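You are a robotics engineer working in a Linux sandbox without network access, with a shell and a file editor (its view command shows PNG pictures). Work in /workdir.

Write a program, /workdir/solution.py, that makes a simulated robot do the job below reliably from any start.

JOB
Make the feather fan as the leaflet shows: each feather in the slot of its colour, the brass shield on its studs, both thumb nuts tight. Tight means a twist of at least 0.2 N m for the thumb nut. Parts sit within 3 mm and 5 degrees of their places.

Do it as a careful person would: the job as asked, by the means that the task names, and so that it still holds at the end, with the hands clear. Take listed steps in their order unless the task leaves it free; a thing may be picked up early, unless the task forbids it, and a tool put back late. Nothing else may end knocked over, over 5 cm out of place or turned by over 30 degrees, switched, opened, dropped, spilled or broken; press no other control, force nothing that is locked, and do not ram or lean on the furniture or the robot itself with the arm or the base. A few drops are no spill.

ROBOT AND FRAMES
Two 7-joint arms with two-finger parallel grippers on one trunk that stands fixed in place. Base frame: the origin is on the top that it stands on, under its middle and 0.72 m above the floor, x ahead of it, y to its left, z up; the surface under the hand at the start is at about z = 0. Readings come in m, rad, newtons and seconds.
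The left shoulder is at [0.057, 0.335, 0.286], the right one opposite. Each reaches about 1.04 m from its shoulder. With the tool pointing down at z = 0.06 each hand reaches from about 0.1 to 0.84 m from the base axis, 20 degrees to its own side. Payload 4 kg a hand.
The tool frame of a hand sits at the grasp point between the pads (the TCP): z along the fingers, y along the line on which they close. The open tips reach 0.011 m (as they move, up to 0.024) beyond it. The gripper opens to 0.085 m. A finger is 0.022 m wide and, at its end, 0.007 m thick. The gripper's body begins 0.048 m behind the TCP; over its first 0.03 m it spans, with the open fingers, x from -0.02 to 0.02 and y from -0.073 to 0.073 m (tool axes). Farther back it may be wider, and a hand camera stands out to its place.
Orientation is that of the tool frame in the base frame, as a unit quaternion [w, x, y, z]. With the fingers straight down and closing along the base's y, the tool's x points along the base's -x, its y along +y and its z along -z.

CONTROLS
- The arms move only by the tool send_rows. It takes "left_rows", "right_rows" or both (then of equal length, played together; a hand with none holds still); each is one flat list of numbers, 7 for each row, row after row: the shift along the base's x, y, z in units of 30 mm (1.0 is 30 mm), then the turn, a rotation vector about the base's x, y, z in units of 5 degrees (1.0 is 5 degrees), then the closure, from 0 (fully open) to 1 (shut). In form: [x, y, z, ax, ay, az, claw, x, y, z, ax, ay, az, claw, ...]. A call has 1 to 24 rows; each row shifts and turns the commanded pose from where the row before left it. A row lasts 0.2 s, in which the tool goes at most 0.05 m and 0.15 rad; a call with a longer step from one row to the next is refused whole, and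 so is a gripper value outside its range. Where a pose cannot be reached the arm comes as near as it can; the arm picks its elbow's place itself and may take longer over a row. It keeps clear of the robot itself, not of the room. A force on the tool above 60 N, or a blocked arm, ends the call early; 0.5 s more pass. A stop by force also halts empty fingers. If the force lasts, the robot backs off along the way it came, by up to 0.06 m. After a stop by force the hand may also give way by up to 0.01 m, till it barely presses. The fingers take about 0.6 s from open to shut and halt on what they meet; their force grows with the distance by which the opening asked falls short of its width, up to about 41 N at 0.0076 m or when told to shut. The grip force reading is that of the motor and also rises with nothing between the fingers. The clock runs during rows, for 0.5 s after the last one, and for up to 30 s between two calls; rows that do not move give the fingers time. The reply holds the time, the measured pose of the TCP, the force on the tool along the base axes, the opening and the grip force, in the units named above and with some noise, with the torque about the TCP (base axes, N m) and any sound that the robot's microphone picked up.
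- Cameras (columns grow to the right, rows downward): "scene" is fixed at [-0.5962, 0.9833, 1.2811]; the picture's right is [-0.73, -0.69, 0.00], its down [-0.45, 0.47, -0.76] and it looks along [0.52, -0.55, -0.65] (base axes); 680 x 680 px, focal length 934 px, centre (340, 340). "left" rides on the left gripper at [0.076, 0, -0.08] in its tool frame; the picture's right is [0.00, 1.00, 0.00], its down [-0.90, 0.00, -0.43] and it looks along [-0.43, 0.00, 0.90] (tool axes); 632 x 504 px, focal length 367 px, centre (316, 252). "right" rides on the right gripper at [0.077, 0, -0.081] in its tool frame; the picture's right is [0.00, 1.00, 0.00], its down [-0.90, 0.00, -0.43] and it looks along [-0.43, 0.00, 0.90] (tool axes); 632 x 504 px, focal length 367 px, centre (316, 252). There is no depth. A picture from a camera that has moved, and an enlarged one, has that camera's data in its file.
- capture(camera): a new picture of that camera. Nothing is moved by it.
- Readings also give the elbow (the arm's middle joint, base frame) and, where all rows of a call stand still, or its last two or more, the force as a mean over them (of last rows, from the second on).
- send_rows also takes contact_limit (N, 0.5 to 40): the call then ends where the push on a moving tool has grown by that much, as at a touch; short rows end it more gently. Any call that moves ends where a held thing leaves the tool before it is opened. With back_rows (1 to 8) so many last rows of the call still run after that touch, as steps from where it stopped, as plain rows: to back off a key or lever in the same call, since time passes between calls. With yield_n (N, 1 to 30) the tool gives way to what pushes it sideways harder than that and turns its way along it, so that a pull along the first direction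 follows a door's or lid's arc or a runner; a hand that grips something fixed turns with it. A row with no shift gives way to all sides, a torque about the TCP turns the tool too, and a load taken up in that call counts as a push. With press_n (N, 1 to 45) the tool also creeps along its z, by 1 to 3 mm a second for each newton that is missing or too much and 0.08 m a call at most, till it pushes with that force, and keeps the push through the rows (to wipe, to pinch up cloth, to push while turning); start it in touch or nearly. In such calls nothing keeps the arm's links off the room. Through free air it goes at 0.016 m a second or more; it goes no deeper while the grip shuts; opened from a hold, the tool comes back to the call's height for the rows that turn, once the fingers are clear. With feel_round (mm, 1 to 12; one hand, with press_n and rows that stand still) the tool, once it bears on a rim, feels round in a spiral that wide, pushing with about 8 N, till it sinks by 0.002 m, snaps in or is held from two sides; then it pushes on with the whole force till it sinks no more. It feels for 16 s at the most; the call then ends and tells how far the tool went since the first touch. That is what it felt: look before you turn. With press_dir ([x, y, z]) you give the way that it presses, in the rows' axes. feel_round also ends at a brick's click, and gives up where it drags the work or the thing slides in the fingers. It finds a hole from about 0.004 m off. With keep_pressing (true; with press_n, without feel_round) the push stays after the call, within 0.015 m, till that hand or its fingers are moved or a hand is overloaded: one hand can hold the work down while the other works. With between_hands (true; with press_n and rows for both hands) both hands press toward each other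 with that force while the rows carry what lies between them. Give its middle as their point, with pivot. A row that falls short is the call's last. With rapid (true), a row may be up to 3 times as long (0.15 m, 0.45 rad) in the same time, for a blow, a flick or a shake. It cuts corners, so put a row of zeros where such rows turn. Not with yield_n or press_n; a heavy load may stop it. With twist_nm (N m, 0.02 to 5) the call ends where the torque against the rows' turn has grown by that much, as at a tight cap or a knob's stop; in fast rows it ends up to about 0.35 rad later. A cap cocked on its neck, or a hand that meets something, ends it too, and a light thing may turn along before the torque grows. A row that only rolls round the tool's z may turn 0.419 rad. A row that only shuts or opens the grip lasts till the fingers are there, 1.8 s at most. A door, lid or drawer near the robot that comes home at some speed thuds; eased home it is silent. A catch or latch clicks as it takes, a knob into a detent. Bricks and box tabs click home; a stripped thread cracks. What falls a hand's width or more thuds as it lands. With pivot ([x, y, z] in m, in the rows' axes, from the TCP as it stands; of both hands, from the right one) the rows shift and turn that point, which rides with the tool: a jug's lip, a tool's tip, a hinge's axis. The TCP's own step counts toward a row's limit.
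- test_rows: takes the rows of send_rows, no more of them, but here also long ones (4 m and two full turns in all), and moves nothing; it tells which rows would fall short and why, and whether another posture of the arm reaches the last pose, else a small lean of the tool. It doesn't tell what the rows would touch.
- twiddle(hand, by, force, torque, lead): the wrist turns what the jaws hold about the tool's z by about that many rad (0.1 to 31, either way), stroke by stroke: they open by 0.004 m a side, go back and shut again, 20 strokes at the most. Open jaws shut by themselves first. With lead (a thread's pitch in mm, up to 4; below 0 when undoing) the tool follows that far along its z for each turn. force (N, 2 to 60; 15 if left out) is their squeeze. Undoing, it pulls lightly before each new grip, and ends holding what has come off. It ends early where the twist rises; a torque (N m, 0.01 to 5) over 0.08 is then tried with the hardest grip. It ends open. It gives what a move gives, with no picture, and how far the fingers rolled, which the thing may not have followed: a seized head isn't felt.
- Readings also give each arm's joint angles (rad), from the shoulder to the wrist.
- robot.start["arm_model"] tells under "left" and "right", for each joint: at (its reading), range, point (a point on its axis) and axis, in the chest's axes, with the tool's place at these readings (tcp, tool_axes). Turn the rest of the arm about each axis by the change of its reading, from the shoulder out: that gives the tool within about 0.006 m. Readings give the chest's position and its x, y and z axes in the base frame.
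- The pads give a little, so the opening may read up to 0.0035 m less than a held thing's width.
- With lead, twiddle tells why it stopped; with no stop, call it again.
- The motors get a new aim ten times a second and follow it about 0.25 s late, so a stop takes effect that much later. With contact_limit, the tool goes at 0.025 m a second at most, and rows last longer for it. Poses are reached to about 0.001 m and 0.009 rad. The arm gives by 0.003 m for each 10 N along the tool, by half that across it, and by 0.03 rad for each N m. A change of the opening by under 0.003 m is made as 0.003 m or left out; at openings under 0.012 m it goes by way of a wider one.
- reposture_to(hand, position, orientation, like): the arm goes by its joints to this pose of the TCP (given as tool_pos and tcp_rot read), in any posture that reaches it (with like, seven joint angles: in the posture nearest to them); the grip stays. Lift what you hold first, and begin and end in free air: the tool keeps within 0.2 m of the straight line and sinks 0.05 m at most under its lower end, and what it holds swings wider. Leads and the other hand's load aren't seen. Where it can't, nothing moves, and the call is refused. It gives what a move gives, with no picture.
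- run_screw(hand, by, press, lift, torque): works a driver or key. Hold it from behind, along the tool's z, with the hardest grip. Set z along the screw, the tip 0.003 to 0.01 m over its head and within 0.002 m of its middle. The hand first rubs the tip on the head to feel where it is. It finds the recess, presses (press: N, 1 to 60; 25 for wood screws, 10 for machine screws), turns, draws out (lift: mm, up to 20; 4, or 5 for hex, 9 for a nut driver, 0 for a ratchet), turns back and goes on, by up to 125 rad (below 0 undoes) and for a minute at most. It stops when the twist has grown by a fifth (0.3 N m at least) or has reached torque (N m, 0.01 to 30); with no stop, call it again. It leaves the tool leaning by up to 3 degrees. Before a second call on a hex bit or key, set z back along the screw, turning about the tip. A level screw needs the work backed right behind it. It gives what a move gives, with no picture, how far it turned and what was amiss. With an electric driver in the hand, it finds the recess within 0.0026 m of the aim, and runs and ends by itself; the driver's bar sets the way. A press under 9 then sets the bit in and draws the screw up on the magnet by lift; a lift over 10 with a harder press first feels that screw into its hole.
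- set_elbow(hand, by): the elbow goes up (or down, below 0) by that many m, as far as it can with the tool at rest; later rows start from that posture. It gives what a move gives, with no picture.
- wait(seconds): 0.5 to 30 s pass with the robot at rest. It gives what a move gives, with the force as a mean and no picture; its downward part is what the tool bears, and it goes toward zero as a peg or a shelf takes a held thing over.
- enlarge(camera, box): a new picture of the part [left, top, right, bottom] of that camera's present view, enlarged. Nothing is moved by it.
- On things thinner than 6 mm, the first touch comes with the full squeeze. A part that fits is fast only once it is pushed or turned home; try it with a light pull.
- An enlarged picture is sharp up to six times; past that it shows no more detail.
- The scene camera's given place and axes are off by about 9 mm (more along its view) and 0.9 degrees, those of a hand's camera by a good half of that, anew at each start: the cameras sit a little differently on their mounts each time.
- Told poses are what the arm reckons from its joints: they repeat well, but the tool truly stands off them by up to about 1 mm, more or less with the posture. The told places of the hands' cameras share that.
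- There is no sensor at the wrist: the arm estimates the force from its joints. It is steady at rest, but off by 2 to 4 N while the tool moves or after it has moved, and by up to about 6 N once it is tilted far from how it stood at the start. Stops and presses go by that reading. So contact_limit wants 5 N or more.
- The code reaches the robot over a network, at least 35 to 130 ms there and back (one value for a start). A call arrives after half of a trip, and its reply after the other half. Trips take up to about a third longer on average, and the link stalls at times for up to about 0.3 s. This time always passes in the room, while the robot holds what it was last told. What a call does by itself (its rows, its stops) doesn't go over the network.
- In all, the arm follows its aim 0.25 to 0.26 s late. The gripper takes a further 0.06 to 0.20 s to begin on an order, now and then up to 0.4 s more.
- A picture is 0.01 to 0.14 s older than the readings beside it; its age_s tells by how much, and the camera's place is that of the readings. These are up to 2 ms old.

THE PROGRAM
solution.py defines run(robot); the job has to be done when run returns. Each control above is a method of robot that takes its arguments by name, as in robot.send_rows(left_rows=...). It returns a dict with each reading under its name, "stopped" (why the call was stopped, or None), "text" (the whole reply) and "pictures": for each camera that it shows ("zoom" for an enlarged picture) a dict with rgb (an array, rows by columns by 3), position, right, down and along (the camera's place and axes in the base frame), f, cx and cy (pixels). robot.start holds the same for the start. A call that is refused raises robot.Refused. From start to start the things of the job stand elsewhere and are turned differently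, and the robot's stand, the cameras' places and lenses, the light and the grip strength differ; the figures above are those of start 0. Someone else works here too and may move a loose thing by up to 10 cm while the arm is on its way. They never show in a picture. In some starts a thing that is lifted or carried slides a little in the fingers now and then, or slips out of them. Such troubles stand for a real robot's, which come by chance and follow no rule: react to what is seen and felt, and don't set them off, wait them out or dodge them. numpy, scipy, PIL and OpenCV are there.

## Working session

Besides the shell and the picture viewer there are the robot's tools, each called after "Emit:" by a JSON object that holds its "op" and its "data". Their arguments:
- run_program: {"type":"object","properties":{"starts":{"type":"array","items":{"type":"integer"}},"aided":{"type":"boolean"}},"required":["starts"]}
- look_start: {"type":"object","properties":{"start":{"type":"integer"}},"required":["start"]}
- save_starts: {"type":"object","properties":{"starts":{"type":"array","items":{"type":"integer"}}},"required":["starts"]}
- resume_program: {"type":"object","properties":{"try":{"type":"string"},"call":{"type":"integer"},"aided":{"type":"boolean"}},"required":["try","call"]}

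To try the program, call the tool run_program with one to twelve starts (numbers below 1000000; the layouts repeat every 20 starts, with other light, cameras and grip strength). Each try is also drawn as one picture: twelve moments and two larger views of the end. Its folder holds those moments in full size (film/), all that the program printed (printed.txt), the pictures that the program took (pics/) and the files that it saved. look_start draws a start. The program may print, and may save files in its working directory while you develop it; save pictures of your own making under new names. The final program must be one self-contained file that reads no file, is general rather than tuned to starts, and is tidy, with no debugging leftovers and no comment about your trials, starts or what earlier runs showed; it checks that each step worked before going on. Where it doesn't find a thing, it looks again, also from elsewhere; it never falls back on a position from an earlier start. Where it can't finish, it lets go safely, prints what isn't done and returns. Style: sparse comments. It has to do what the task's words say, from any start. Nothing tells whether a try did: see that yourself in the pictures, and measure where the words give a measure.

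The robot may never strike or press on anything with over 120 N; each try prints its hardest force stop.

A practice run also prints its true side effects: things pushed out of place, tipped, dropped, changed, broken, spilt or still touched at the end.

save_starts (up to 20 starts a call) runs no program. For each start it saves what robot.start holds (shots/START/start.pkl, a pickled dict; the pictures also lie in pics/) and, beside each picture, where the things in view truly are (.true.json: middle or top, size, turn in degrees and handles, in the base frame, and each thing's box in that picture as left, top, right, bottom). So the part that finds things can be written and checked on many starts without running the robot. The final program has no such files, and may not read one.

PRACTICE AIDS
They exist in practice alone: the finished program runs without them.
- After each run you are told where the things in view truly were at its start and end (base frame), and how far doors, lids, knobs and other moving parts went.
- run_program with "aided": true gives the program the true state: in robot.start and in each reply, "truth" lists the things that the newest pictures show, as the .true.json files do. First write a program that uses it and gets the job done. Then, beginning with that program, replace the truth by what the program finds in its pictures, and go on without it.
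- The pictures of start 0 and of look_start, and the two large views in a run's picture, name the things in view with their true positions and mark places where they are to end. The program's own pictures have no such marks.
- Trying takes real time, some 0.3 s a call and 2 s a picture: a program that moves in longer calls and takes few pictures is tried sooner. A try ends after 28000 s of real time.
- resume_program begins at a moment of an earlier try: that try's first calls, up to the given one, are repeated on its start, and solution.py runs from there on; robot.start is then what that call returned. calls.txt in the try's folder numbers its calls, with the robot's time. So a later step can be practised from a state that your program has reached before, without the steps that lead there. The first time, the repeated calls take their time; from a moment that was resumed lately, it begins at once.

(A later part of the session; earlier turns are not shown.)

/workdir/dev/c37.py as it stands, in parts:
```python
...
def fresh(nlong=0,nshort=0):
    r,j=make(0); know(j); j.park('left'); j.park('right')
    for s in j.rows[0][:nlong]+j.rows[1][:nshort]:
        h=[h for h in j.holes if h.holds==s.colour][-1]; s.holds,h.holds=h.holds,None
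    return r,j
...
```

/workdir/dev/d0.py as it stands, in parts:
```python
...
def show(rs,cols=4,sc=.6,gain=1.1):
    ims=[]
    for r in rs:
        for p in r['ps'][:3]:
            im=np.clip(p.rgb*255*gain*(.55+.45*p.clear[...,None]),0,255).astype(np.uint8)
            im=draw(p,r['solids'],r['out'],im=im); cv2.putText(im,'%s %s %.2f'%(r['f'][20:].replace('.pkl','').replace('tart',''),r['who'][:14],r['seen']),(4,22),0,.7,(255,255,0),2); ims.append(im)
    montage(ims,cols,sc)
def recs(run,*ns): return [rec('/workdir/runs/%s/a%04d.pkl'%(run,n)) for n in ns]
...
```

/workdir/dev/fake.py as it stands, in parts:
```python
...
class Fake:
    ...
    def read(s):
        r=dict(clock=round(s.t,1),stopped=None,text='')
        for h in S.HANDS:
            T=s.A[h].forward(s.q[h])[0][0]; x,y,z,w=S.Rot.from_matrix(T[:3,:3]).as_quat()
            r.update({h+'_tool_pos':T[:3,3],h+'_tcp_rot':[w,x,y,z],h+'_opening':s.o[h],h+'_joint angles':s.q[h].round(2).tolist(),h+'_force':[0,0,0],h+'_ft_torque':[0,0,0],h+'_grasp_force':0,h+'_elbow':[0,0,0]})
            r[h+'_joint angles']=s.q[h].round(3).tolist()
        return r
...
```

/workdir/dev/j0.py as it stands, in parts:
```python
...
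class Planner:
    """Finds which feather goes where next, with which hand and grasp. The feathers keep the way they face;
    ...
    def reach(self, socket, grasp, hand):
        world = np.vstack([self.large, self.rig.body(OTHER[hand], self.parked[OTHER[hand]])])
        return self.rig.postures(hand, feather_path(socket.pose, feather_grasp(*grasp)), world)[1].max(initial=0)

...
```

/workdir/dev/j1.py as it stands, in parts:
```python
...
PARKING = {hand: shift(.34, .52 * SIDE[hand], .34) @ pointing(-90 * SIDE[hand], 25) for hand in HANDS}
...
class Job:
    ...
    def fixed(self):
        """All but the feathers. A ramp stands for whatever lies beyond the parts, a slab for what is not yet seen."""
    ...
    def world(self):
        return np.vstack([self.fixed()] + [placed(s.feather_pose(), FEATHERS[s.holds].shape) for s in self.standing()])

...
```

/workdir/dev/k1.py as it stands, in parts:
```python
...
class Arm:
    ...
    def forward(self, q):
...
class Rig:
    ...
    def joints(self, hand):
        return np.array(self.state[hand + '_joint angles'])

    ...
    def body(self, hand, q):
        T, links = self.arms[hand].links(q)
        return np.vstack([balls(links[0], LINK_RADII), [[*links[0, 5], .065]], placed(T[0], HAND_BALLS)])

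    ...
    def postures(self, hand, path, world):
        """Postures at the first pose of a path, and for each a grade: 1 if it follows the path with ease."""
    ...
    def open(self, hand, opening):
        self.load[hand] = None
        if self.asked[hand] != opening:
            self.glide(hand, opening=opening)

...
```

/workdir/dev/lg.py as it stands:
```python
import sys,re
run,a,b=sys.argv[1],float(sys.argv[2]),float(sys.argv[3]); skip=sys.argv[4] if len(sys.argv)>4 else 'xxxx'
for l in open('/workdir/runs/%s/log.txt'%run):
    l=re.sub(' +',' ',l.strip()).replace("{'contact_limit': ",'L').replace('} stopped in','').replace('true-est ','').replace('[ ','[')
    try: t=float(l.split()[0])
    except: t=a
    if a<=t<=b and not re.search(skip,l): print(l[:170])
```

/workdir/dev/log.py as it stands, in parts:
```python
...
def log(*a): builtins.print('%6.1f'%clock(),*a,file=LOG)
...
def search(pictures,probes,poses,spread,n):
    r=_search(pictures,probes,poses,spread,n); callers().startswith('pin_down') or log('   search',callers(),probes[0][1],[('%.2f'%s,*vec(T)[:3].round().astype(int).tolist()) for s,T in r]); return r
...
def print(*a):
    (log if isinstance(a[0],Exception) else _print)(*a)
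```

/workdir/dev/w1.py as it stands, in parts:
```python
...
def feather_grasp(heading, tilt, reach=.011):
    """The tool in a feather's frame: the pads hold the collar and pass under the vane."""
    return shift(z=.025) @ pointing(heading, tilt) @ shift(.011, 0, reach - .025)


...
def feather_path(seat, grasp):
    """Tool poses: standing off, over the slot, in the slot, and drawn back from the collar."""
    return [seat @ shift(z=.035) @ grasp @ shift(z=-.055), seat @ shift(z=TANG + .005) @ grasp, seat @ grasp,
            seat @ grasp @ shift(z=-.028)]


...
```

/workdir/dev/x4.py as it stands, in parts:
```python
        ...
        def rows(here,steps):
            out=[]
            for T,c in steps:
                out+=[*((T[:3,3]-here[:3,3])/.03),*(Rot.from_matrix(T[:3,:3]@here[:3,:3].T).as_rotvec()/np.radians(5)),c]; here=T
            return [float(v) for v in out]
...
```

```bash
cd /workdir/dev; cat c37.py; cat c39.py; cat c30.py
```

```text
exec(open('/workdir/dev/dry.py').read().split("if __name__")[0])
import pickle,re
P.pose=np.eye(4)
def fresh(nlong=0,nshort=0):
    r,j=make(0); know(j); j.park('left'); j.park('right')
    for s in j.rows[0][:nlong]+j.rows[1][:nshort]:
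        h=[h for h in j.holes if h.holds==s.colour][-1]; s.holds,h.holds=h.holds,None
    return r,j
S.Job.follow_foot=lambda s:None; S.find_hole=lambda ps,pose:pose
def rv(v): return nudge(np.r_[np.array(v[:3])/1000,np.radians(v[3:])])
def lost(j,c): h=[h for h in j.holes if h.holds==c][0]; h.holds=None
def flat_after(T):
    yaw=np.degrees(np.arctan2(T[1,2],T[0,2])); return shift(*T[:2,3],.015)@turn(Z,yaw)@turn(Y,92)
which=sys.argv[1]
if which=='lay':
  for colour,hand,g,w in (('green','left',feather_grasp(195,30),.0029),('red','left',feather_grasp(-105,42),.0117),('white','right',low_grasp(15,90),.0117),('green','right',low_grasp(75,60),.0117)):
    r,j=fresh(2) if colour!='white' else fresh(6,2); lost(j,colour); t=time.time()
    j.go(hand,[shift(.3,.05*SIDE[hand],.25)@pointing(0,20)]); r.want=r.o[hand]=w; j.rig.asked[hand]=0; j.rig.state=r.read()
    L=j.rig.load[hand]=Load(FEATHERS[colour],inv(g),w); L.shelved=True
    j.set_down(hand,L); T=j.held(hand); print(colour,hand,'laid',S.vec(T),'axis',T[:3,2]*10,'roll',T[2,1],round(time.time()-t))
    j.rig.load[hand]=None; j.let_go(); r.want=.0117; t=time.time()
    j.pick_up(colour,flat_after(T)); print('   missing',j.missing(),round(time.time()-t))
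if which=='drag':
    r,j=fresh(6,1); lost(j,'blue'); t=time.time(); T=rv([354.2,374.1,16.5,-77.7,30.3,27.5]); r.want=.0117
    print(j.pick_up('blue',T),j.last_place,j.missing(),round(time.time()-t))
    T[:2,3]+=j.last_place[:2]-apply(T,.0145*Z)[:2]; print(j.pick_up('blue',T),j.last_place,j.missing(),round(time.time()-t))
    r,j=fresh(0); lost(j,'red'); t=time.time(); T=rv([341.7,336.1,15.4,64.1,66.5,-87.2])
    j.recover=lambda c:j.pick_up(c,T if not j.hand or 1 else T)
    print(j.persist(j.fill,j.rows[0]),j.missing(),[s.holds for s in j.rows[0]],round(time.time()-t))
if which=='brass':
    for v in ([256.3,-36.8,31.8,16.5,-.2,-4.9],[262.9,7.4,44.5,18,1.5,-11.9],[221.4,22.2,19.2,.5,-28,0],[215,-280,17,0,0,12],[205,-300,17,0,0,-10]):
        r,j=fresh(6,5); j.loose['shield']=[rv(v)]; r.want=.018; t=time.time(); S.DEV['job']=j
        for k in range(3):
            try: j.fit_shield(); print(v,'ok',k,round(time.time()-t)); break
            except Mishap as e:
                print('  ',e)
                if not j.hand or not j.rig.load[j.hand]: break
                h=j.hand; L=j.rig.load[h]; j.set_down(h,L); T=j.held(h); j.rig.load[h]=None; j.let_go(); j.loose['shield']=[T]; print('   laid',S.vec(T))
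    for v in ([267,51,47],[260,224,22],[230,60,22],[300,-50,22],[295,110,47],[330,340,22]):
        r,j=fresh(6,5); j.loose['shield']=[]; j.fitted.append((SHIELD,SHIELD_SEAT)); j.loose['thumb nut']=[rv(v+[0,0,0])]; r.want=.0254; j.sight_nut=lambda *a:0.; t=time.time()
        try: j.start_nut(1); print(v,'ok',round(time.time()-t))
        except Mishap as e: print(v,e)

if which=='map':
    for nl,ns in ((2,0),(6,2)):
        r,j=fresh(nl,ns); world=j.world(); part=FEATHERS['white' if ns else 'green']
        for yaw in range(90,271,30):
            o=[]
            for x in (.25,.29,.33,.37):
                o.append(' '.join(''.join(h[0] if all(j.grade(h,approach(shift(x,y,BOARD)@turn(Z,yaw)@T),.018,world)>.6 for T in part.retakes) else '.' for h in HANDS) for y in (-.16,-.13,-.1,-.07,.25,.3,.35)))
            print(nl,ns,yaw,' | '.join(o))
exec(open('/workdir/dev/dry.py').read().split("if __name__")[0])
import pickle,cv2
al,sh=S.align,S.share
r,j=make(0); know(j); S.align,S.share=al,sh
def pics(run,n):
    ps=[]
    for d in pickle.load(open('/workdir/runs/%s/a%04d.pkl'%(run,n),'rb'))['ps']:
        p=Picture.__new__(Picture); p.rgb=np.float32(cv2.imdecode(d['jpg'],1))/220; p.clear=cv2.imdecode(d['clear'],0); p.maps={}
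        for k in ('pose','told','f','centre','hand'): setattr(p,k,d[k])
        ps.append(p)
    return ps
j.holes[4].holds=None
j.searches=lambda:[(pics('023_start46',28),np.array([[.1,-.4],[.53,.5]]))]
j.views=lambda *a:iter(pics('023_start46',29))
j.pick_up=lambda c,T:print(c,S.vec(T)) or True
print(j.recover('green'),j.tried)
j.loose['shield']=[]; j.seek(SHIELD,pics('023_start52',23),np.array([[.1,-.4],[.53,.5]])); print(S.vec(j.loose['shield'][0]))
exec(open('d0.py').read())
import re
def ex(run,t):
    n=None
    for l in open('/workdir/runs/%s/log.txt'%run):
        m=re.search(r'([\d.]+) +align (\d+) examine',l)
        if m and float(m[1])<=t: n=int(m[2])
    return recs(run,n)[0]
if __name__=='__main__':
    rs=[ex('023_start46',702),ex('023_start43',464),ex('023_start47',1990),ex('023_start48',537)]
    show(rs,3,.72)
```

```bash
cd /workdir/dev; cat > c40.py <<'E'
exec(open('/workdir/dev/dry.py').read().split("if __name__")[0])
exec(open('/workdir/dev/c37.py').read().split("which=")[0].split("\n",1)[1])
r,j=fresh(6,0)
[h for h in j.holes if h.holds=='yellow'][1].holds=None; j.rows[1][4].holds='yellow'
pl=Planner(j.rig,j.fixed(),j.parked)
t=j.holes[5]; g=(75,42)
print(pl.reach(t,g,'right'))
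path=feather_path(t.pose,feather_grasp(*g))
for name,w in (('world',j.world()),('large',pl.large)):
    w=np.vstack([w,j.rig.body('left',j.rig.joints('left'))]); print(name,j.rig.postures('right',path,w)[1].round(2))
print(j.parked,j.rig.joints('left'))
q,grade=j.rig.postures('left',[PARKING['left']],j.world()); print(len(q))
el=j.rig.arms['left'].forward(q)[1][:,3]
for qq,e,gr in list(zip(q,el,grade))[:30]:
    w=np.vstack([pl.large,j.rig.body('left',qq)]); print(qq.round(1).tolist(),(e*100).round(),round(gr,2),j.rig.postures('right',path,w)[1].max(initial=0).round(2))
E
python c40.py
```

```text
1.0
world []
large [0.2 1.  0.6 0.7 0.6 0.9 1.  0.6 0.6 0.3 0.9 0.8 0.6 0.9 0.7 0.3 0.5 0.8 0.6 0.6 1.  1.  0.6 0.6 0.2 0.5 0.6 0.7 0.6 0.9 0.6 0.2 1.  0.7 0.9 0.2 0.1 0.9 1.  0.1 1.  1.  0.1 0.8 0.6 0.6 0.5 0.8 0.8 0.9 0.2 0.7 0.7 1.
 1.  0.8 0.8 0.7 1.  0.6]
{'left': array([-0.8,  0.3,  0.1,  1.5, -0.3,  1.7, -0.7]), 'right': array([-0.8,  0.3,  0.1,  1.5, -0.3,  1.7, -0.7])} [-0.5  0.3  0.4  1.5 -0.4  1.7 -0.6]
44
[-0.1, 0.4, 1.2, 1.5, 2.6, -1.9, 2.8] [25. 35. 66.] 0.53 1.0
[1.5, -0.5, 1.9, 1.5, 0.1, 1.6, -1.1] [ 6. 52. 66.] 1.0 1.0
[1.4, -0.8, 1.5, 1.5, 0.3, 1.7, -1.5] [ 3. 61. 60.] 1.0 1.0
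[1.9, -0.3, 2.6, 1.5, 3.0, -1.7, 2.3] [11. 45. 69.] 0.18 1.0
[-0.1, 0.5, 1.2, 1.5, -0.6, 1.9, -0.3] [25. 35. 66.] 0.56 1.0
[-0.0, 0.5, 1.3, 1.5, -0.6, 1.9, -0.2] [27. 35. 65.] 0.44 1.0
[0.0, 0.6, 1.4, 1.5, 2.5, -2.0, 3.0] [29. 34. 64.] 0.13 1.0
[1.8, -0.3, 2.5, 1.5, 3.0, -1.7, 2.3] [10. 45. 69.] 0.12 1.0
[1.4, -0.6, 1.8, 1.5, -3.0, -1.6, 1.9] [ 4. 55. 64.] 0.17 1.0
[3.0, -0.5, -1.9, 1.5, 2.6, -1.9, 2.9] [27. 35. 65.] 0.14 1.0
[-0.2, 0.4, 1.0, 1.5, -0.5, 1.8, -0.4] [21. 37. 68.] 0.8 1.0
[2.0, -0.3, 2.8, 1.5, -0.2, 1.7, -0.7] [12. 43. 69.] 0.62 1.0
[-0.1, 0.4, 1.1, 1.5, 2.6, -1.8, 2.8] [23. 36. 67.] 0.62 1.0
[-1.2, 0.3, -0.4, 1.5, 3.0, -1.7, 2.3] [11. 45. 69.] 0.25 1.0
[-1.5, 1.1, -2.0, 1.5, -2.5, -1.9, 1.3] [ 6. 70. 49.] 0.57 1.0
[2.9, -0.4, -2.1, 1.5, -0.5, 1.9, -0.3] [24. 35. 66.] 0.32 1.0
[1.4, -0.8, 1.5, 1.5, 0.4, 1.7, -1.5] [ 3. 63. 58.] 1.0 1.0
[-1.6, 0.7, -1.5, 1.5, -2.9, -1.7, 1.7] [ 3. 60. 61.] 0.49 1.0
[-1.6, 0.6, -1.3, 1.5, 0.1, 1.6, -1.2] [ 4. 56. 64.] 1.0 1.0
[-0.1, 0.5, 1.2, 1.5, 2.6, -1.9, 2.9] [26. 35. 66.] 0.45 1.0
[-1.6, 1.0, -1.9, 1.5, 0.6, 1.8, -1.8] [ 5. 69. 51.] 0.69 1.0
[-1.6, 0.5, -1.2, 1.5, 0.1, 1.6, -1.2] [ 5. 54. 65.] 1.0 1.0
[-0.0, 0.6, 1.4, 1.5, -0.6, 1.9, -0.2] [29. 34. 64.] 0.32 1.0
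[-0.1, 0.4, 1.2, 1.5, 2.6, -1.9, 2.8] [24. 35. 66.] 0.54 1.0
[3.0, -0.5, -2.0, 1.5, -0.5, 1.9, -0.3] [26. 35. 66.] 0.21 1.0
[-0.3, 0.3, 0.8, 1.5, -0.4, 1.8, -0.5] [20. 38. 68.] 0.89 1.0
[2.4, -0.3, -3.0, 1.5, 2.8, -1.7, 2.5] [16. 40. 69.] 0.24 1.0
[-0.1, 0.4, 1.2, 1.5, -0.5, 1.9, -0.3] [24. 35. 66.] 0.61 1.0
[2.9, -0.4, -2.1, 1.5, -0.5, 1.9, -0.3] [24. 35. 66.] 0.31 1.0
[-0.2, 0.4, 1.0, 1.5, 2.7, -1.8, 2.8] [22. 37. 67.] 0.75 1.0
```

```bash
cd /workdir/dev; python lg.py 024_start58 100 900 'search|route|REFUSED' | cut -c1-200 | head -120
```

```text
127.0 align 19 sight_racked<transfer 0.47 [2.2 -0.8 -0. 0. 0. 0. ]
127.0 share 1.00 red
130.4 seized left (-75, 42) 0.0121 26.2
149.4 align 20 sight_tang<insert 0.60 [-0.3 0. -1. -1. 0.4 -0.8]
149.4 align 21 sight_tang<insert 0.59 [0.2 -0. -0.4 -0. -0.3 -0. ]
151.9 align 22 sight_tang<insert 0.61 [-0. 0. -0.2 -0.1 -0.3 -0.1]
151.9 align 23 sight_tang<insert 0.61 [0.1 0. -0.2 0. -0.2 0. ]
151.9 align 24 sight_socket<insert 0.12 [-2.5 -0.7 0.1 0. 0. 0. ]
151.9 MISHAP sight_socket the slot is not where it was [0.0117, 0.0851]
154.8 the slot is not where it was
154.8 # let_go call 55 real 258
154.8 # shelve call 55 real 258
172.0 align 25 sight_tang<insert 0.47 [0.1 -0.4 0.3 0.3 -0.2 -0.1]
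172.0 align 26 sight_tang<insert 0.47 [-0. -0. 0.1 0. 0.2 0. ]
174.6 align 27 sight_tang<insert 0.41 [0. 0.3 -0.5 0. -0.2 -0.1]
174.6 align 28 sight_tang<insert 0.44 [-0.2 0. 0.3 0. 0.2 -0. ]
174.6 align 29 sight_socket<insert 0.30 [1.2 0.1 0.2 0. 0. 0. ]
174.6 held [-0.6 1. -1.5] yaw -91.0 tilt 1 o 0.0117
178.5 stop L9 row 6 ( F [0.5, 4.4, -0.4] o 0.0117
180.5 IN u=0.7
184.8 align 30 sight_seated<deliver 0.62 [-0.8 -0.3 -0.4 -0.5 -1.4 0. ]
184.8 DONE [-1.6 -1. -0.5] yaw -90.0 tilt 3
188.0 # follow_foot call 73 real 319
197.3 align 31 sight_dots<follow_foot 0.57 [-0.4 0. 0.7 -0.1 -0. 0.1]
197.3 ODD [('feather board', [0.33, 0.0, 0.016], -90.0, 0)]
197.3 # fill call 79 real 333
197.3 ## red [300.0, 387.0] -> -40 left (-75, 42) call 79 real 343
218.4 align 32 sight_racked<transfer 0.41 [-0.4 -0.8 0. 0. 0. 0. ]
218.4 share 1.00 red
222.0 seized left (-75, 42) 0.0117 25.7
232.3 align 33 sight_tang<insert 0.58 [-0.1 0.3 -0.8 -1.1 1.3 -0.6]
232.3 align 34 sight_tang<insert 0.60 [0.1 0. -0.1 -0.1 0. -0.1]
234.8 align 35 sight_tang<insert 0.58 [0.3 0.1 -0.4 -0.2 -0.4 -0. ]
234.8 align 36 sight_tang<insert 0.59 [0. 0. -0. 0. 0.1 -0. ]
234.8 align 37 sight_socket<insert 0.12 [-3. -0.2 0.1 0. 0. 0. ]
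234.8 MISHAP sight_socket the slot is not where it was [0.0117, 0.0851]
237.5 the slot is not where it was
237.5 # let_go call 95 real 402
237.5 # shelve call 95 real 402
247.4 align 38 sight_tang<insert 0.49 [0.3 -0.2 -0. 0.3 -0.3 -0.3]
247.4 align 39 sight_tang<insert 0.49 [0. -0. -0. 0. 0.2 0. ]
249.8 align 40 sight_tang<insert 0.37 [-0.6 -0.2 0.7 -0.6 1. 0.3]
249.8 align 41 sight_tang<insert 0.46 [-0.4 0.1 0.5 0.1 0.3 -0. ]
249.8 align 42 sight_socket<insert 0.29 [1.3 0.2 0.2 0. 0. 0. ]
249.8 held [1.3 -1.8 1. ] yaw -91.0 tilt 0 o 0.0117
251.6 stop L10 row 9 ( F [0.0, 2.5, 0.5] o 0.0117
255.5 align 43 sight_tang<insert 0.47 [0.1 0.1 -0. 0. -0. -0.1]
255.5 align 44 sight_tang<insert 0.47 [-0.3 0. 0.4 0.1 0.2 0. ]
255.5 align 45 sight_socket<insert 0.19 [-0. 0. -0.1 0. 0. 0. ]
255.5 held [-0.3 0. -1.7] yaw -91.0 tilt 9 o 0.0117
257.3 stop L10 row 6 ( F [1.1, 2.9, 1.2] o 0.0117
260.6 align 46 sight_tang<insert 0.40 [-0. -0.1 -0.2 -0.1 -0.2 -0.2]
260.6 align 47 sight_tang<insert 0.45 [-0.3 0.1 0.5 0.1 0.2 0. ]
260.6 align 48 sight_socket<insert 0.29 [1.2 0.2 0.2 0. 0. 0. ]
260.6 held [-0.1 -0. -1.1] yaw -91.0 tilt 0 o 0.0117
264.3 stop L9 row 6 ( F [-0.6, 2.1, 1.1] o 0.0117
266.3 IN u=0.7
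270.4 align 49 sight_seated<deliver 0.61 [-0.2 -0.2 0. -0.8 -0.2 0. ]
270.4 DONE [0.8 -0.3 -0.5] yaw -91.0 tilt 2
273.5 # follow_foot call 121 real 478
283.3 align 50 sight_dots<follow_foot 0.56 [-0.4 -0.2 0.8 -0.1 -0. -0.2]
283.3 ODD [('feather board', [0.33, 0.0, 0.016], -90.0, 0)]
283.3 # fill call 127 real 494
283.3 ## red [299.0, 386.0] -> -40 left (-75, 42) call 127 real 517
305.7 align 51 sight_racked<transfer 0.60 [0.2 -0.1 0. 0. 0. 0. ]
305.7 share 1.00 red
309.5 seized left (-74, 42) 0.0117 26.2
321.4 align 52 sight_tang<insert 0.58 [0.2 0.6 -0.9 -1.1 1.5 -0.3]
321.4 align 53 sight_tang<insert 0.59 [0.1 -0. -0.2 -0.1 -0.1 -0.1]
323.9 align 54 sight_tang<insert 0.53 [0.5 -0.5 -0.7 -0.4 -0.4 -0.4]
323.9 align 55 sight_tang<insert 0.55 [0.2 -0. -0.3 -0.1 -0.2 -0.1]
323.9 align 56 sight_socket<insert 0.06 [0.7 0.1 0. 0. 0. 0. ]
323.9 MISHAP sight_socket the slot is not where it was [0.0117, 0.0851]
327.1 the slot is not where it was
327.1 # let_go call 142 real 585
327.1 # shelve call 142 real 585
337.3 align 57 sight_tang<insert 0.47 [-0.1 0.3 -0. 0.3 -0.6 -0. ]
337.3 align 58 sight_tang<insert 0.45 [-0.2 0. 0.4 0.1 -0. 0.1]
339.8 align 59 sight_tang<insert 0.40 [-0.2 0.2 -0.3 -0.1 -0.3 -0.3]
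339.8 align 60 sight_tang<insert 0.44 [-0.4 0.1 0.5 0.1 0.5 -0. ]
339.8 align 61 sight_socket<insert 0.30 [1.1 0.2 0.3 0. 0. 0. ]
339.8 held [-0.2 -0.1 -1.8] yaw -91.0 tilt 1 o 0.0117
343.8 stop L9 row 6 ( F [-0.3, 8.1, 1.9] o 0.0117
345.6 IN u=1.0
350.4 align 62 sight_seated<deliver 0.62 [-0.8 -0.1 -0.8 -2.2 -1.2 0. ]
350.4 DONE [-1.5 3.8 -0.5] yaw -90.0 tilt 1
353.5 # follow_foot call 155 real 641
362.9 align 63 sight_dots<follow_foot 0.56 [-0.2 -0. 0.6 0. 0. -0.4]
362.9 ODD [('feather board', [0.33, 0.0, 0.016], -90.0, 0)]
362.9 # fill call 161 real 656
362.9 ## red [299.0, 386.0] -> -40 left (-75, 42) call 161 real 669
384.3 align 64 sight_racked<transfer 0.52 [-0.4 0.8 -0. 0. 0. 0. ]
384.3 share 1.00 red
387.9 seized left (-75, 42) 0.0117 25.6
398.2 align 65 sight_tang<insert 0.52 [2.6 -0. 1.9 -0.4 0.9 0.3]
398.2 align 66 sight_tang<insert 0.56 [-0.3 0. 0.4 0.1 0.4 0. ]
400.4 align 67 sight_tang<insert 0.61 [0.3 0.5 -0.6 0.2 -0.4 -1. ]
400.4 align 68 sight_tang<insert 0.55 [-0.2 0. 0.3 0.1 0.1 0.1]
400.4 align 69 sight_socket<insert 0.12 [-3.2 0.2 0.1 0. 0. 0. ]
400.4 MISHAP sight_socket the slot is not where it was [0.0117, 0.0851]
403.2 the slot is not where it was
403.2 # let_go call 177 real 727
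403.2 # shelve call 177 real 727
413.9 align 70 sight_tang<insert 0.49 [-0.2 -0.5 -0.1 0.1 -0.6 0. ]
413.9 align 71 sight_tang<insert 0.49 [0.1 -0. -0.1 -0. -0.1 0. ]
416.2 align 72 sight_tang<insert 0.40 [-0.8 0.1 1.2 -0.8 1.1 0.4]
416.2 align 73 sight_tang<insert 0.46 [-0.3 0. 0.5 0.1 0.4 -0. ]
416.2 align 74 sight_socket<insert 0.31 [1.3 0.1 0.2 0. 0. 0. ]
416.2 held [-0.7 3.3 -0.8] yaw -91.0 tilt 1 o 0.0117
420.1 stop L9 row 6 ( F [1.1, 4.8, 2.6] o 0.0117
422.0 IN u=0.6
426.1 align 75 sight_seated<deliver 0.60 [-0.3 -0.1 -0.5 -1.7 0.2 0. ]
426.1 DONE [-0.1 3.1 -0.5] yaw -90.0 tilt 1
429.2 # follow_foot call 191 real 778
438.8 align 76 sight_dots<follow_foot 0.57 [-0.1 -0.2 0.1 -0. 0.1 -0.4]
438.8 ODD [('feather board', [0.33, 0.0, 0.016], -90.0, 0)]
438.8 # fill call 197 real 792
438.8 ## red [299.0, 387.0] -> -40 left (-75, 42) call 197 real 805
459.7 align 77 sight_racked<transfer 0.51 [0.4 0.2 -0.1 0. 0. 0. ]
459.7 share 1.00 redException ignored on flushing sys.stdout:
BrokenPipeError: [Errno 32] Broken pipe
```

```bash
cd /workdir/dev; grep -n "sight_socket<insert" /workdir/runs/024_start58/log.txt | awk '{print $2,$4,$5,$6,$7,$8,$9,$10,$11}' | head -40; cat > c41.py <<'E'
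exec(open('d0.py').read())
def first(run):
    import re
    for l in open('/workdir/runs/%s/log.txt'%run):
        m=re.search(r'align (\d+) sight_socket',l)
        if m: return int(m[1])
show(recs('024_start58',24,56,69)+[recs('024_start%d'%s,first('024_start%d'%s))[0] for s in (55,56,57)],3,.8)
E
python c41.py
```

```text
151.9 24 sight_socket<insert 0.12 [-2.5 -0.7 0.1 0. 0.
174.6 29 sight_socket<insert 0.30 [1.2 0.1 0.2 0. 0.
234.8 37 sight_socket<insert 0.12 [-3. -0.2 0.1 0. 0.
249.8 42 sight_socket<insert 0.29 [1.3 0.2 0.2 0. 0.
255.5 45 sight_socket<insert 0.19 [-0. 0. -0.1 0. 0.
260.6 48 sight_socket<insert 0.29 [1.2 0.2 0.2 0. 0.
323.9 56 sight_socket<insert 0.06 [0.7 0.1 0. 0. 0.
339.8 61 sight_socket<insert 0.30 [1.1 0.2 0.3 0. 0.
400.4 69 sight_socket<insert 0.12 [-3.2 0.2 0.1 0. 0.
416.2 74 sight_socket<insert 0.31 [1.3 0.1 0.2 0. 0.
476.1 82 sight_socket<insert 0.12 [-3.3 -0.3 0.1 0. 0.
489.3 87 sight_socket<insert 0.30 [1.2 0.2 0.2 0. 0.
494.9 90 sight_socket<insert 0.32 [ 1.1 -0. 0.4 0.
500.0 93 sight_socket<insert 0.30 [1.2 0.2 0.2 0. 0.
505.3 96 sight_socket<insert 0.34 [ 1.2 0.4 -0. 0.
510.6 99 sight_socket<insert 0.31 [1.2 0.2 0.2 0. 0.
516.1 102 sight_socket<insert 0.32 [1.1 0. 0.3 0. 0.
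521.1 105 sight_socket<insert 0.28 [1.1 0.1 0.2 0. 0.
629.6 117 sight_socket<insert 0.08 [-0.7 -0.2 -0.6 0. 0.
733.2 137 sight_socket<insert 0.32 [-1.6 -1.3 1. 0. 0.
782.6 144 sight_socket<insert 0.28 [-2.9 0.2 1.2 0. 0.
808.7 151 sight_socket<insert 0.28 [-2.6 0.4 0.8 0. 0.
833.2 158 sight_socket<insert 0.27 [-1.8 0.4 0.9 0. 0.
861.7 165 sight_socket<insert 0.35 [-1.4 0.5 1.3 0. 0.
888.2 172 sight_socket<insert 0.30 [-0.9 0.2 0.3 0. 0.
940.7 179 sight_socket<insert 0.30 [-0.1 -0. 0.1 0. 0.
975.0 186 sight_socket<insert 0.29 [-0.1 0.3 0.7 0. 0.
align sight_socket<insert 0.32 [-0. -0.3 0.1 0. 0. 0.
align sight_socket<insert 0.28 [-0.4 0.2 0.8 0. 0. 0.
align sight_socket<insert 0.19 [-1.7 -1.9 -1. 0. 0. 0.
align sight_socket<insert 0.34 [-0. -0.2 0. 0. 0. 0.
align sight_socket<insert 0.25 [-0.6 -2.3 0. 0. 0. 0.
align sight_socket<insert 0.31 [ 0. -0. 0. 0. 0.
align sight_socket<insert 0.29 [-0.4 -0. 0.6 0. 0. 0.
```

View /workdir/pics/m.png

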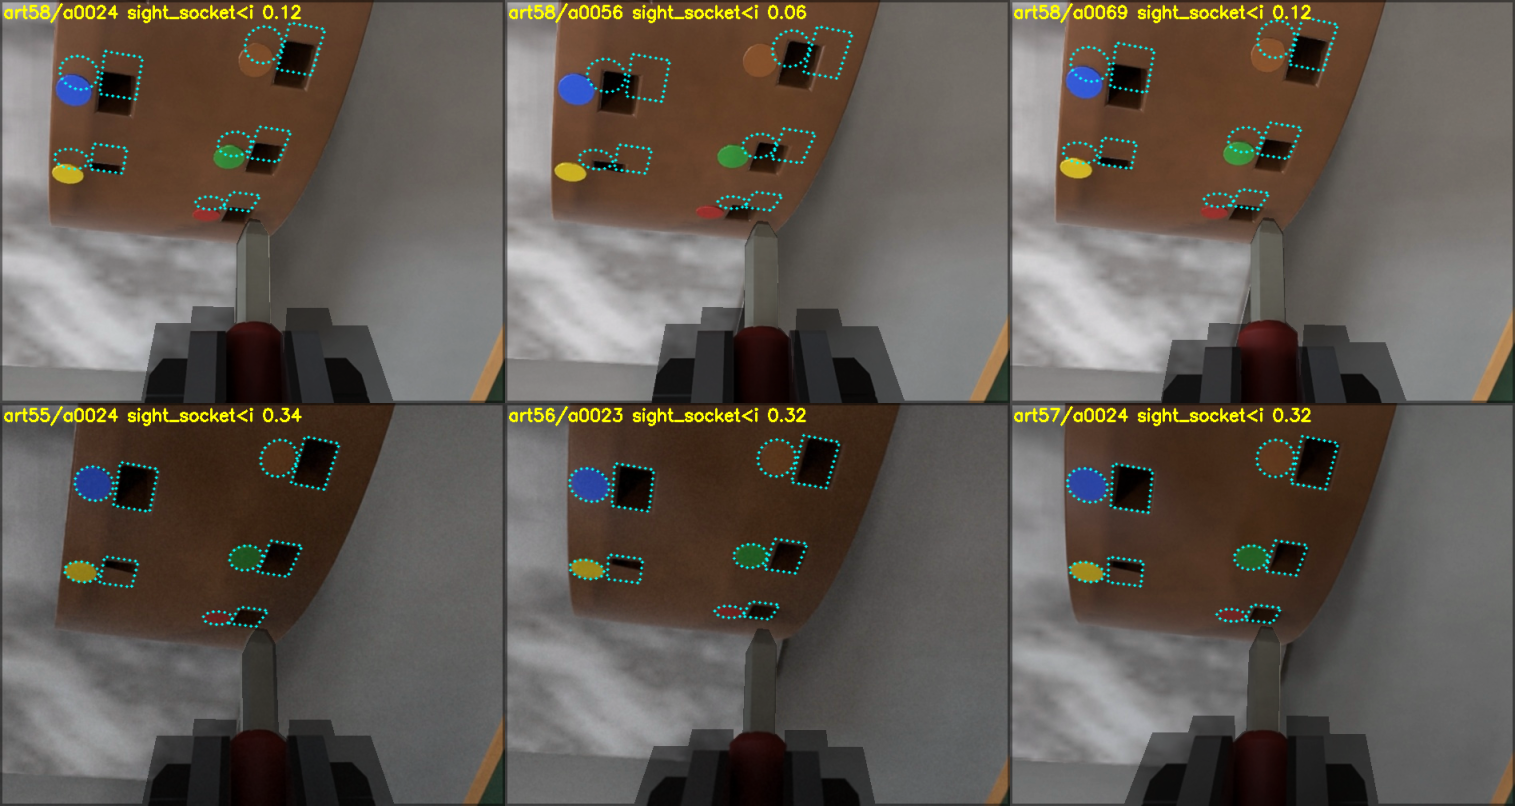

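```bash
cd /workdir/dev; for s in 55 56 57 58 59 60 61 62 63 64 65 66; do grep SURVEY /workdir/runs/024_start$s/log.txt | cut -c1-160; done; python lg.py 024_start58 0 110 'search|route' | cut -c1-200 | head -40;  python lg.py 024_start57 0 100 'search|route' | cut -c1-200 | head -40
```

```text
  94.6 SURVEY foot [309.1  86.    0.    0.    0.    0.6] [array([-4.3,  3.6, -2.9, -0.1, -0.2, -0. ]), array([ 5.1,  2.5,  0.2,  0.2,  0.1, -0.5])] [('red', 298
  97.2 SURVEY foot [309.   84.8   0.    0.    0.   -0.2] [array([ 4.1,  1.2, -2.4,  0.1,  0.2, -0.3]), array([ 3.7, -3.8,  2.8,  0.5,  0.2,  0.2])] [('red', 301
  95.5 SURVEY foot [308.8  85.8   0.    0.    0.    0.1] [array([ 6.7, -1.1,  7.1,  0.4,  0.1, -0.3]), array([-0.7,  1.3,  0.5,  0.1, -0.2, -0.3])] [('red', 299
  95.1 SURVEY foot [310.1  85.    0.    0.    0.    0.3] [array([-7.3, -0.2, -3.4,  0.4,  0.3, -0.8]), array([ 3. ,  1.5,  7.7,  0. ,  0. , -0.5])] [('red', 299
  96.1 SURVEY foot [309.3  84.4   0.    0.    0.   -0.4] [array([-5.8,  5.5,  8.8,  0.3,  0.1,  1.1]), array([ 1.3,  3. ,  5.9,  0.1, -0.1,  0.1])] [('red', 298
  96.6 SURVEY foot [309.4  85.1   0.    0.    0.   -0.2] [array([-2.5,  0.4, -5.8,  0.1,  0. , -0. ]), array([-6.1, -0.4, -0.6,  0.5, -0.3,  0.5])] [('red', 302
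  94.4 SURVEY foot [310.   85.5   0.    0.    0.    0.2] [array([-1. ,  3.6,  0.9,  0.1,  0. ,  0.1]), array([ 0.9,  0.8, -0.7, -0.1,  0.2,  0.1])] [('red', 298
  97.3 SURVEY foot [309.4  85.3   0.    0.    0.    0.1] [array([ -0.8,  -1.5, -11. ,  -0.1,  -0.2,  -0.4]), array([ 5.8, -1.9,  3.2,  0.2,  0.2, -0.1])] [('red
  94.4 SURVEY foot [310.2  87.9   0.    0.    0.   -0.6] [array([-1.7, -0. , -5.7, -0. ,  0.2,  0.1]), array([-2.6,  0.9, -5. ,  0. , -0.1,  0.5])] [('red', 300
  94.9 SURVEY foot [310.2  84.5   0.    0.    0.   -0.5] [array([-0.4,  7.3,  3.7,  0.4,  0.3,  0.3]), array([-1.3,  7.8, -7.6, -0.2, -0.3,  0.6])] [('red', 299
  95.0 SURVEY foot [310.3  86.2   0.    0.    0.    0. ] [array([ 1.4,  6.6, -6.9, -0.1, -0.1, -0.3]), array([-7.7, -4.2, -8.3,  0.1,  0.2, -0.5])] [('red', 299
  95.0 SURVEY foot [308.9  84.    0.    0.    0.    0.1] [array([ 2. , -0.5,  1.1,  0.1,  0.3, -0.1]), array([-2.1,  2.3, -3.4, -0. ,  0.1, -0.1])] [('red', 300
0.0 /workdir/runs/024_start58
49.9 align 1 sight_dots<best_of 0.41 [-0.2 -1. 1.5 0.6 -0. -0.1]
49.9 align 2 sight_dots<best_of 0.18 [0.3 0.4 4. -0.2 0.1 0. ]
49.9 align 3 sight_dots<best_of 0.48 [0.4 -0.1 -0.9 0.1 0.1 -0.1]
49.9 align 4 sight_dots<best_of 0.44 [0.3 -0. -0.2 0.3 0. 0.2]
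54.5 align 5 sight_dots<survey 0.55 [-1.1 -0.6 0.6 0. 0. 0.3]
57.4 align 6 sight_dots<survey 0.60 [-0.2 -0.8 0.3 0.2 -0.3 -0.7]
62.6 align 7 sight_dots<survey 0.58 [1.3 -0.5 -0.6 -0.2 -0.1 -0.2]
67.9 align 8 sight_dots<survey 0.55 [-0.9 -1.7 2. 0.3 -0.2 0.2]
83.5 align 9 sight_dots<survey 0.57 [-1.2 -0.7 2.5 0.1 0.1 0.6]
87.2 align 10 sight_dots<survey 0.60 [-2. -0.3 2.7 0.2 -0.2 -0.1]
89.6 align 11 sight_dots<survey 0.58 [-1.1 1.6 4.3 0. -0. 0.8]
95.1 align 12 sight_dots<survey 0.57 [-1.4 -2.2 3.6 0.2 -0. 0. ]
95.1 align 13 find_shield<seek 0.52 [208.8 -290.8 19.6 0.4 1.9 0.3]
95.1 align 14 find_shield<seek 0.52 [208.8 -290.7 19.6 0.4 1.9 0.3]
95.1 align 15 find_nuts<seek 0.29 [-0.8 0. -1.4 0. 0. 0. ]
95.1 align 16 find_nuts<seek 0.27 [0.2 0.1 -0.5 0. 0. 0. ]
95.1 align 17 find_nuts<seek 0.22 [-0.8 -0.6 0.1 0. 0. 0. ]
95.1 align 18 find_nuts<seek 0.22 [-0.4 1.3 0.4 0. 0. 0. ]
95.1 SURVEY foot [310.1 85. 0. 0. 0. 0.3] [array([-7.3, -0.2, -3.4, 0.4, 0.3, -0.8]), array([3. , 1.5, 7.7, 0. , 0. , -0.5])] [('red', 299.0, 324.0), ('red', 297.0, 388.0
95.1 # fill call 35 real 149
95.1 ## red [297.0, 388.0] -> -40 left (-75, 42) call 35 real 172
0.0 /workdir/runs/024_start57
49.7 align 1 sight_dots<best_of 0.41 [0.3 -0.4 0.3 0.1 -0.1 0.1]
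49.7 align 2 sight_dots<best_of 0.17 [0.3 0.1 3.3 -0.1 0.1 0.1]
49.7 align 3 sight_dots<best_of 0.48 [0.1 0.2 1.7 0. -0. -0.1]
49.7 align 4 sight_dots<best_of 0.41 [-0.3 0.2 0.1 -0.5 -0.2 0.2]
54.5 align 5 sight_dots<survey 0.53 [-1.2 -0.6 0.7 -0. -0.1 0.2]
57.5 align 6 sight_dots<survey 0.58 [-2.9 -0.3 2.8 0.1 -0.9 0.3]
63.2 align 7 sight_dots<survey 0.56 [-1.4 1.2 3. -0.3 -0.2 0.9]
68.4 align 8 sight_dots<survey 0.54 [-1.4 -2.2 3.1 0.5 -0.3 -0.4]
83.8 align 9 sight_dots<survey 0.54 [-1.1 -0.9 1.2 0.3 -0. 0.5]
87.4 align 10 sight_dots<survey 0.60 [-0.3 -1. 0.7 0.4 -0.4 0. ]
89.9 align 11 sight_dots<survey 0.57 [0.5 -1.2 -1.1 0.4 -0.1 0.6]
95.5 align 12 sight_dots<survey 0.55 [-1.5 -2.1 3.2 0.5 -0.2 0.2]
95.5 align 13 find_shield<seek 0.59 [208.4 -289.2 18.3 0.5 0.5 0.3]
95.5 align 14 find_shield<seek 0.38 [220.6 -289.2 18.4 -1.1 0.9 -179.8]
95.5 align 15 find_nuts<seek 0.46 [0.3 0.1 0.1 0. 0. 0. ]
95.5 align 16 find_nuts<seek 0.47 [-0.4 0. 0. 0. 0. 0. ]
95.5 align 17 find_nuts<seek 0.22 [-1. -1. -0.2 0. 0. 0. ]
95.5 align 18 find_nuts<seek 0.21 [-0.9 -0. 0.7 0. 0. 0. ]
95.5 SURVEY foot [308.8 85.8 0. 0. 0. 0.1] [array([6.7, -1.1, 7.1, 0.4, 0.1, -0.3]), array([-0.7, 1.3, 0.5, 0.1, -0.2, -0.3])] [('red', 299.0, 388.0), ('red', 299.0, 328.
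95.5 # fill call 35 real 152
95.5 ## red [299.0, 388.0] -> -40 left (-75, 42) call 35 real 167
```

```bash
cd /workdir/dev; cat > c42.py <<'E'
import re,glob,numpy as np,collections
np.set_printoptions(precision=1,suppress=True,linewidth=200)
D=collections.defaultdict(list)
for f in sorted(glob.glob('/workdir/runs/02[134]_start*/log.txt')):
    tgt=None
    for l in open(f):
        m=re.search(r'## (\w+) (.*) -> (-?\d+) (\w+)',l)
        if '#' in l: tgt=(int(m[3]),m[4]) if m else None
        m=re.search(r'sight_socket<insert ([\d.]+) \[(.*)\]',l)
        if m and tgt: D[tgt].append([float(m[1])*10]+[float(v) for v in m[2].split()[:3]]+[int(f.split('start')[1].split('/')[0])]); tgt=None
for k in sorted(D):
    a=np.array(D[k]); print(k,len(a),'mean',a[:,:4].mean(0),'sd',a[:,:4].std(0),'max',np.abs(a[:,1:4]).max(0),'minseen',a[:,0].min(), a[a[:,0]<2,4])
E
python c42.py
```

```text
(-40, 'left') 24 mean [ 2.6 -0.6 -0.5 -0. ] sd [0.8 1.3 0.9 0.3] max [3.3 3.  0.7] minseen 0.6 [58. 58. 58. 58. 58.]
(-32, 'left') 9 mean [ 3.1 -0.5 -0.7  0. ] sd [0.5 1.  0.6 0.5] max [2.5 1.9 1. ] minseen 1.9 [58.]
(-32, 'right') 2 mean [ 3.2 -0.6 -0.2  0.2] sd [0.3 0.3 0.2 0.2] max [0.9 0.4 0.4] minseen 2.9 []
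(-24, 'left') 18 mean [ 3.6 -0.7 -0.   0.4] sd [0.4 0.9 0.9 0.5] max [2.9 2.3 1.3] minseen 2.8000000000000003 []
(-16, 'left') 2 mean [ 3.2 -0.3 -0.1 -0.2] sd [0.3 0.6 0.1 0.4] max [0.9 0.3 0.7] minseen 2.8000000000000003 []
(-16, 'right') 7 mean [ 3.3 -0.5 -0.7  0.2] sd [0.2 0.4 0.6 0.3] max [1.1 1.8 0.6] minseen 2.9 []
(-8, 'left') 18 mean [ 3.4 -0.9  0.2  0.2] sd [0.3 0.9 0.9 0.5] max [2.6 2.  1. ] minseen 2.8000000000000003 []
(0, 'left') 6 mean [ 3.3 -0.2 -0.7  0.4] sd [0.4 0.6 0.8 0.2] max [1.2 2.3 0.7] minseen 2.5 []
(0, 'right') 1 mean [ 3.4  0.2 -1.   0.7] sd [0. 0. 0. 0.] max [0.2 1.  0.7] minseen 3.4000000000000004 []
(8, 'left') 17 mean [ 3.4 -0.7  0.3  0.1] sd [0.4 0.8 0.8 0.4] max [2.3 1.8 0.9] minseen 2.6 []
(8, 'right') 1 mean [ 3.1  0.2 -1.5  0.7] sd [0. 0. 0. 0.] max [0.2 1.5 0.7] minseen 3.1 []
(16, 'right') 9 mean [ 3.1 -0.5 -0.3  0.4] sd [0.2 0.4 0.3 0.4] max [1.  0.6 1. ] minseen 2.8000000000000003 []
(24, 'left') 16 mean [ 3.7 -0.4  0.1  0.2] sd [0.2 0.8 0.7 0.5] max [1.9 1.5 1.3] minseen 3.3000000000000003 []
(32, 'right') 11 mean [ 3.3  0.  -0.2  0.4] sd [0.2 0.8 0.3 0.2] max [2.  0.7 0.7] minseen 2.9 []
(40, 'left') 15 mean [ 3.4 -0.5  0.2  0.2] sd [0.4 0.7 0.6 0.4] max [1.7 1.6 1. ] minseen 2.8000000000000003 []
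```

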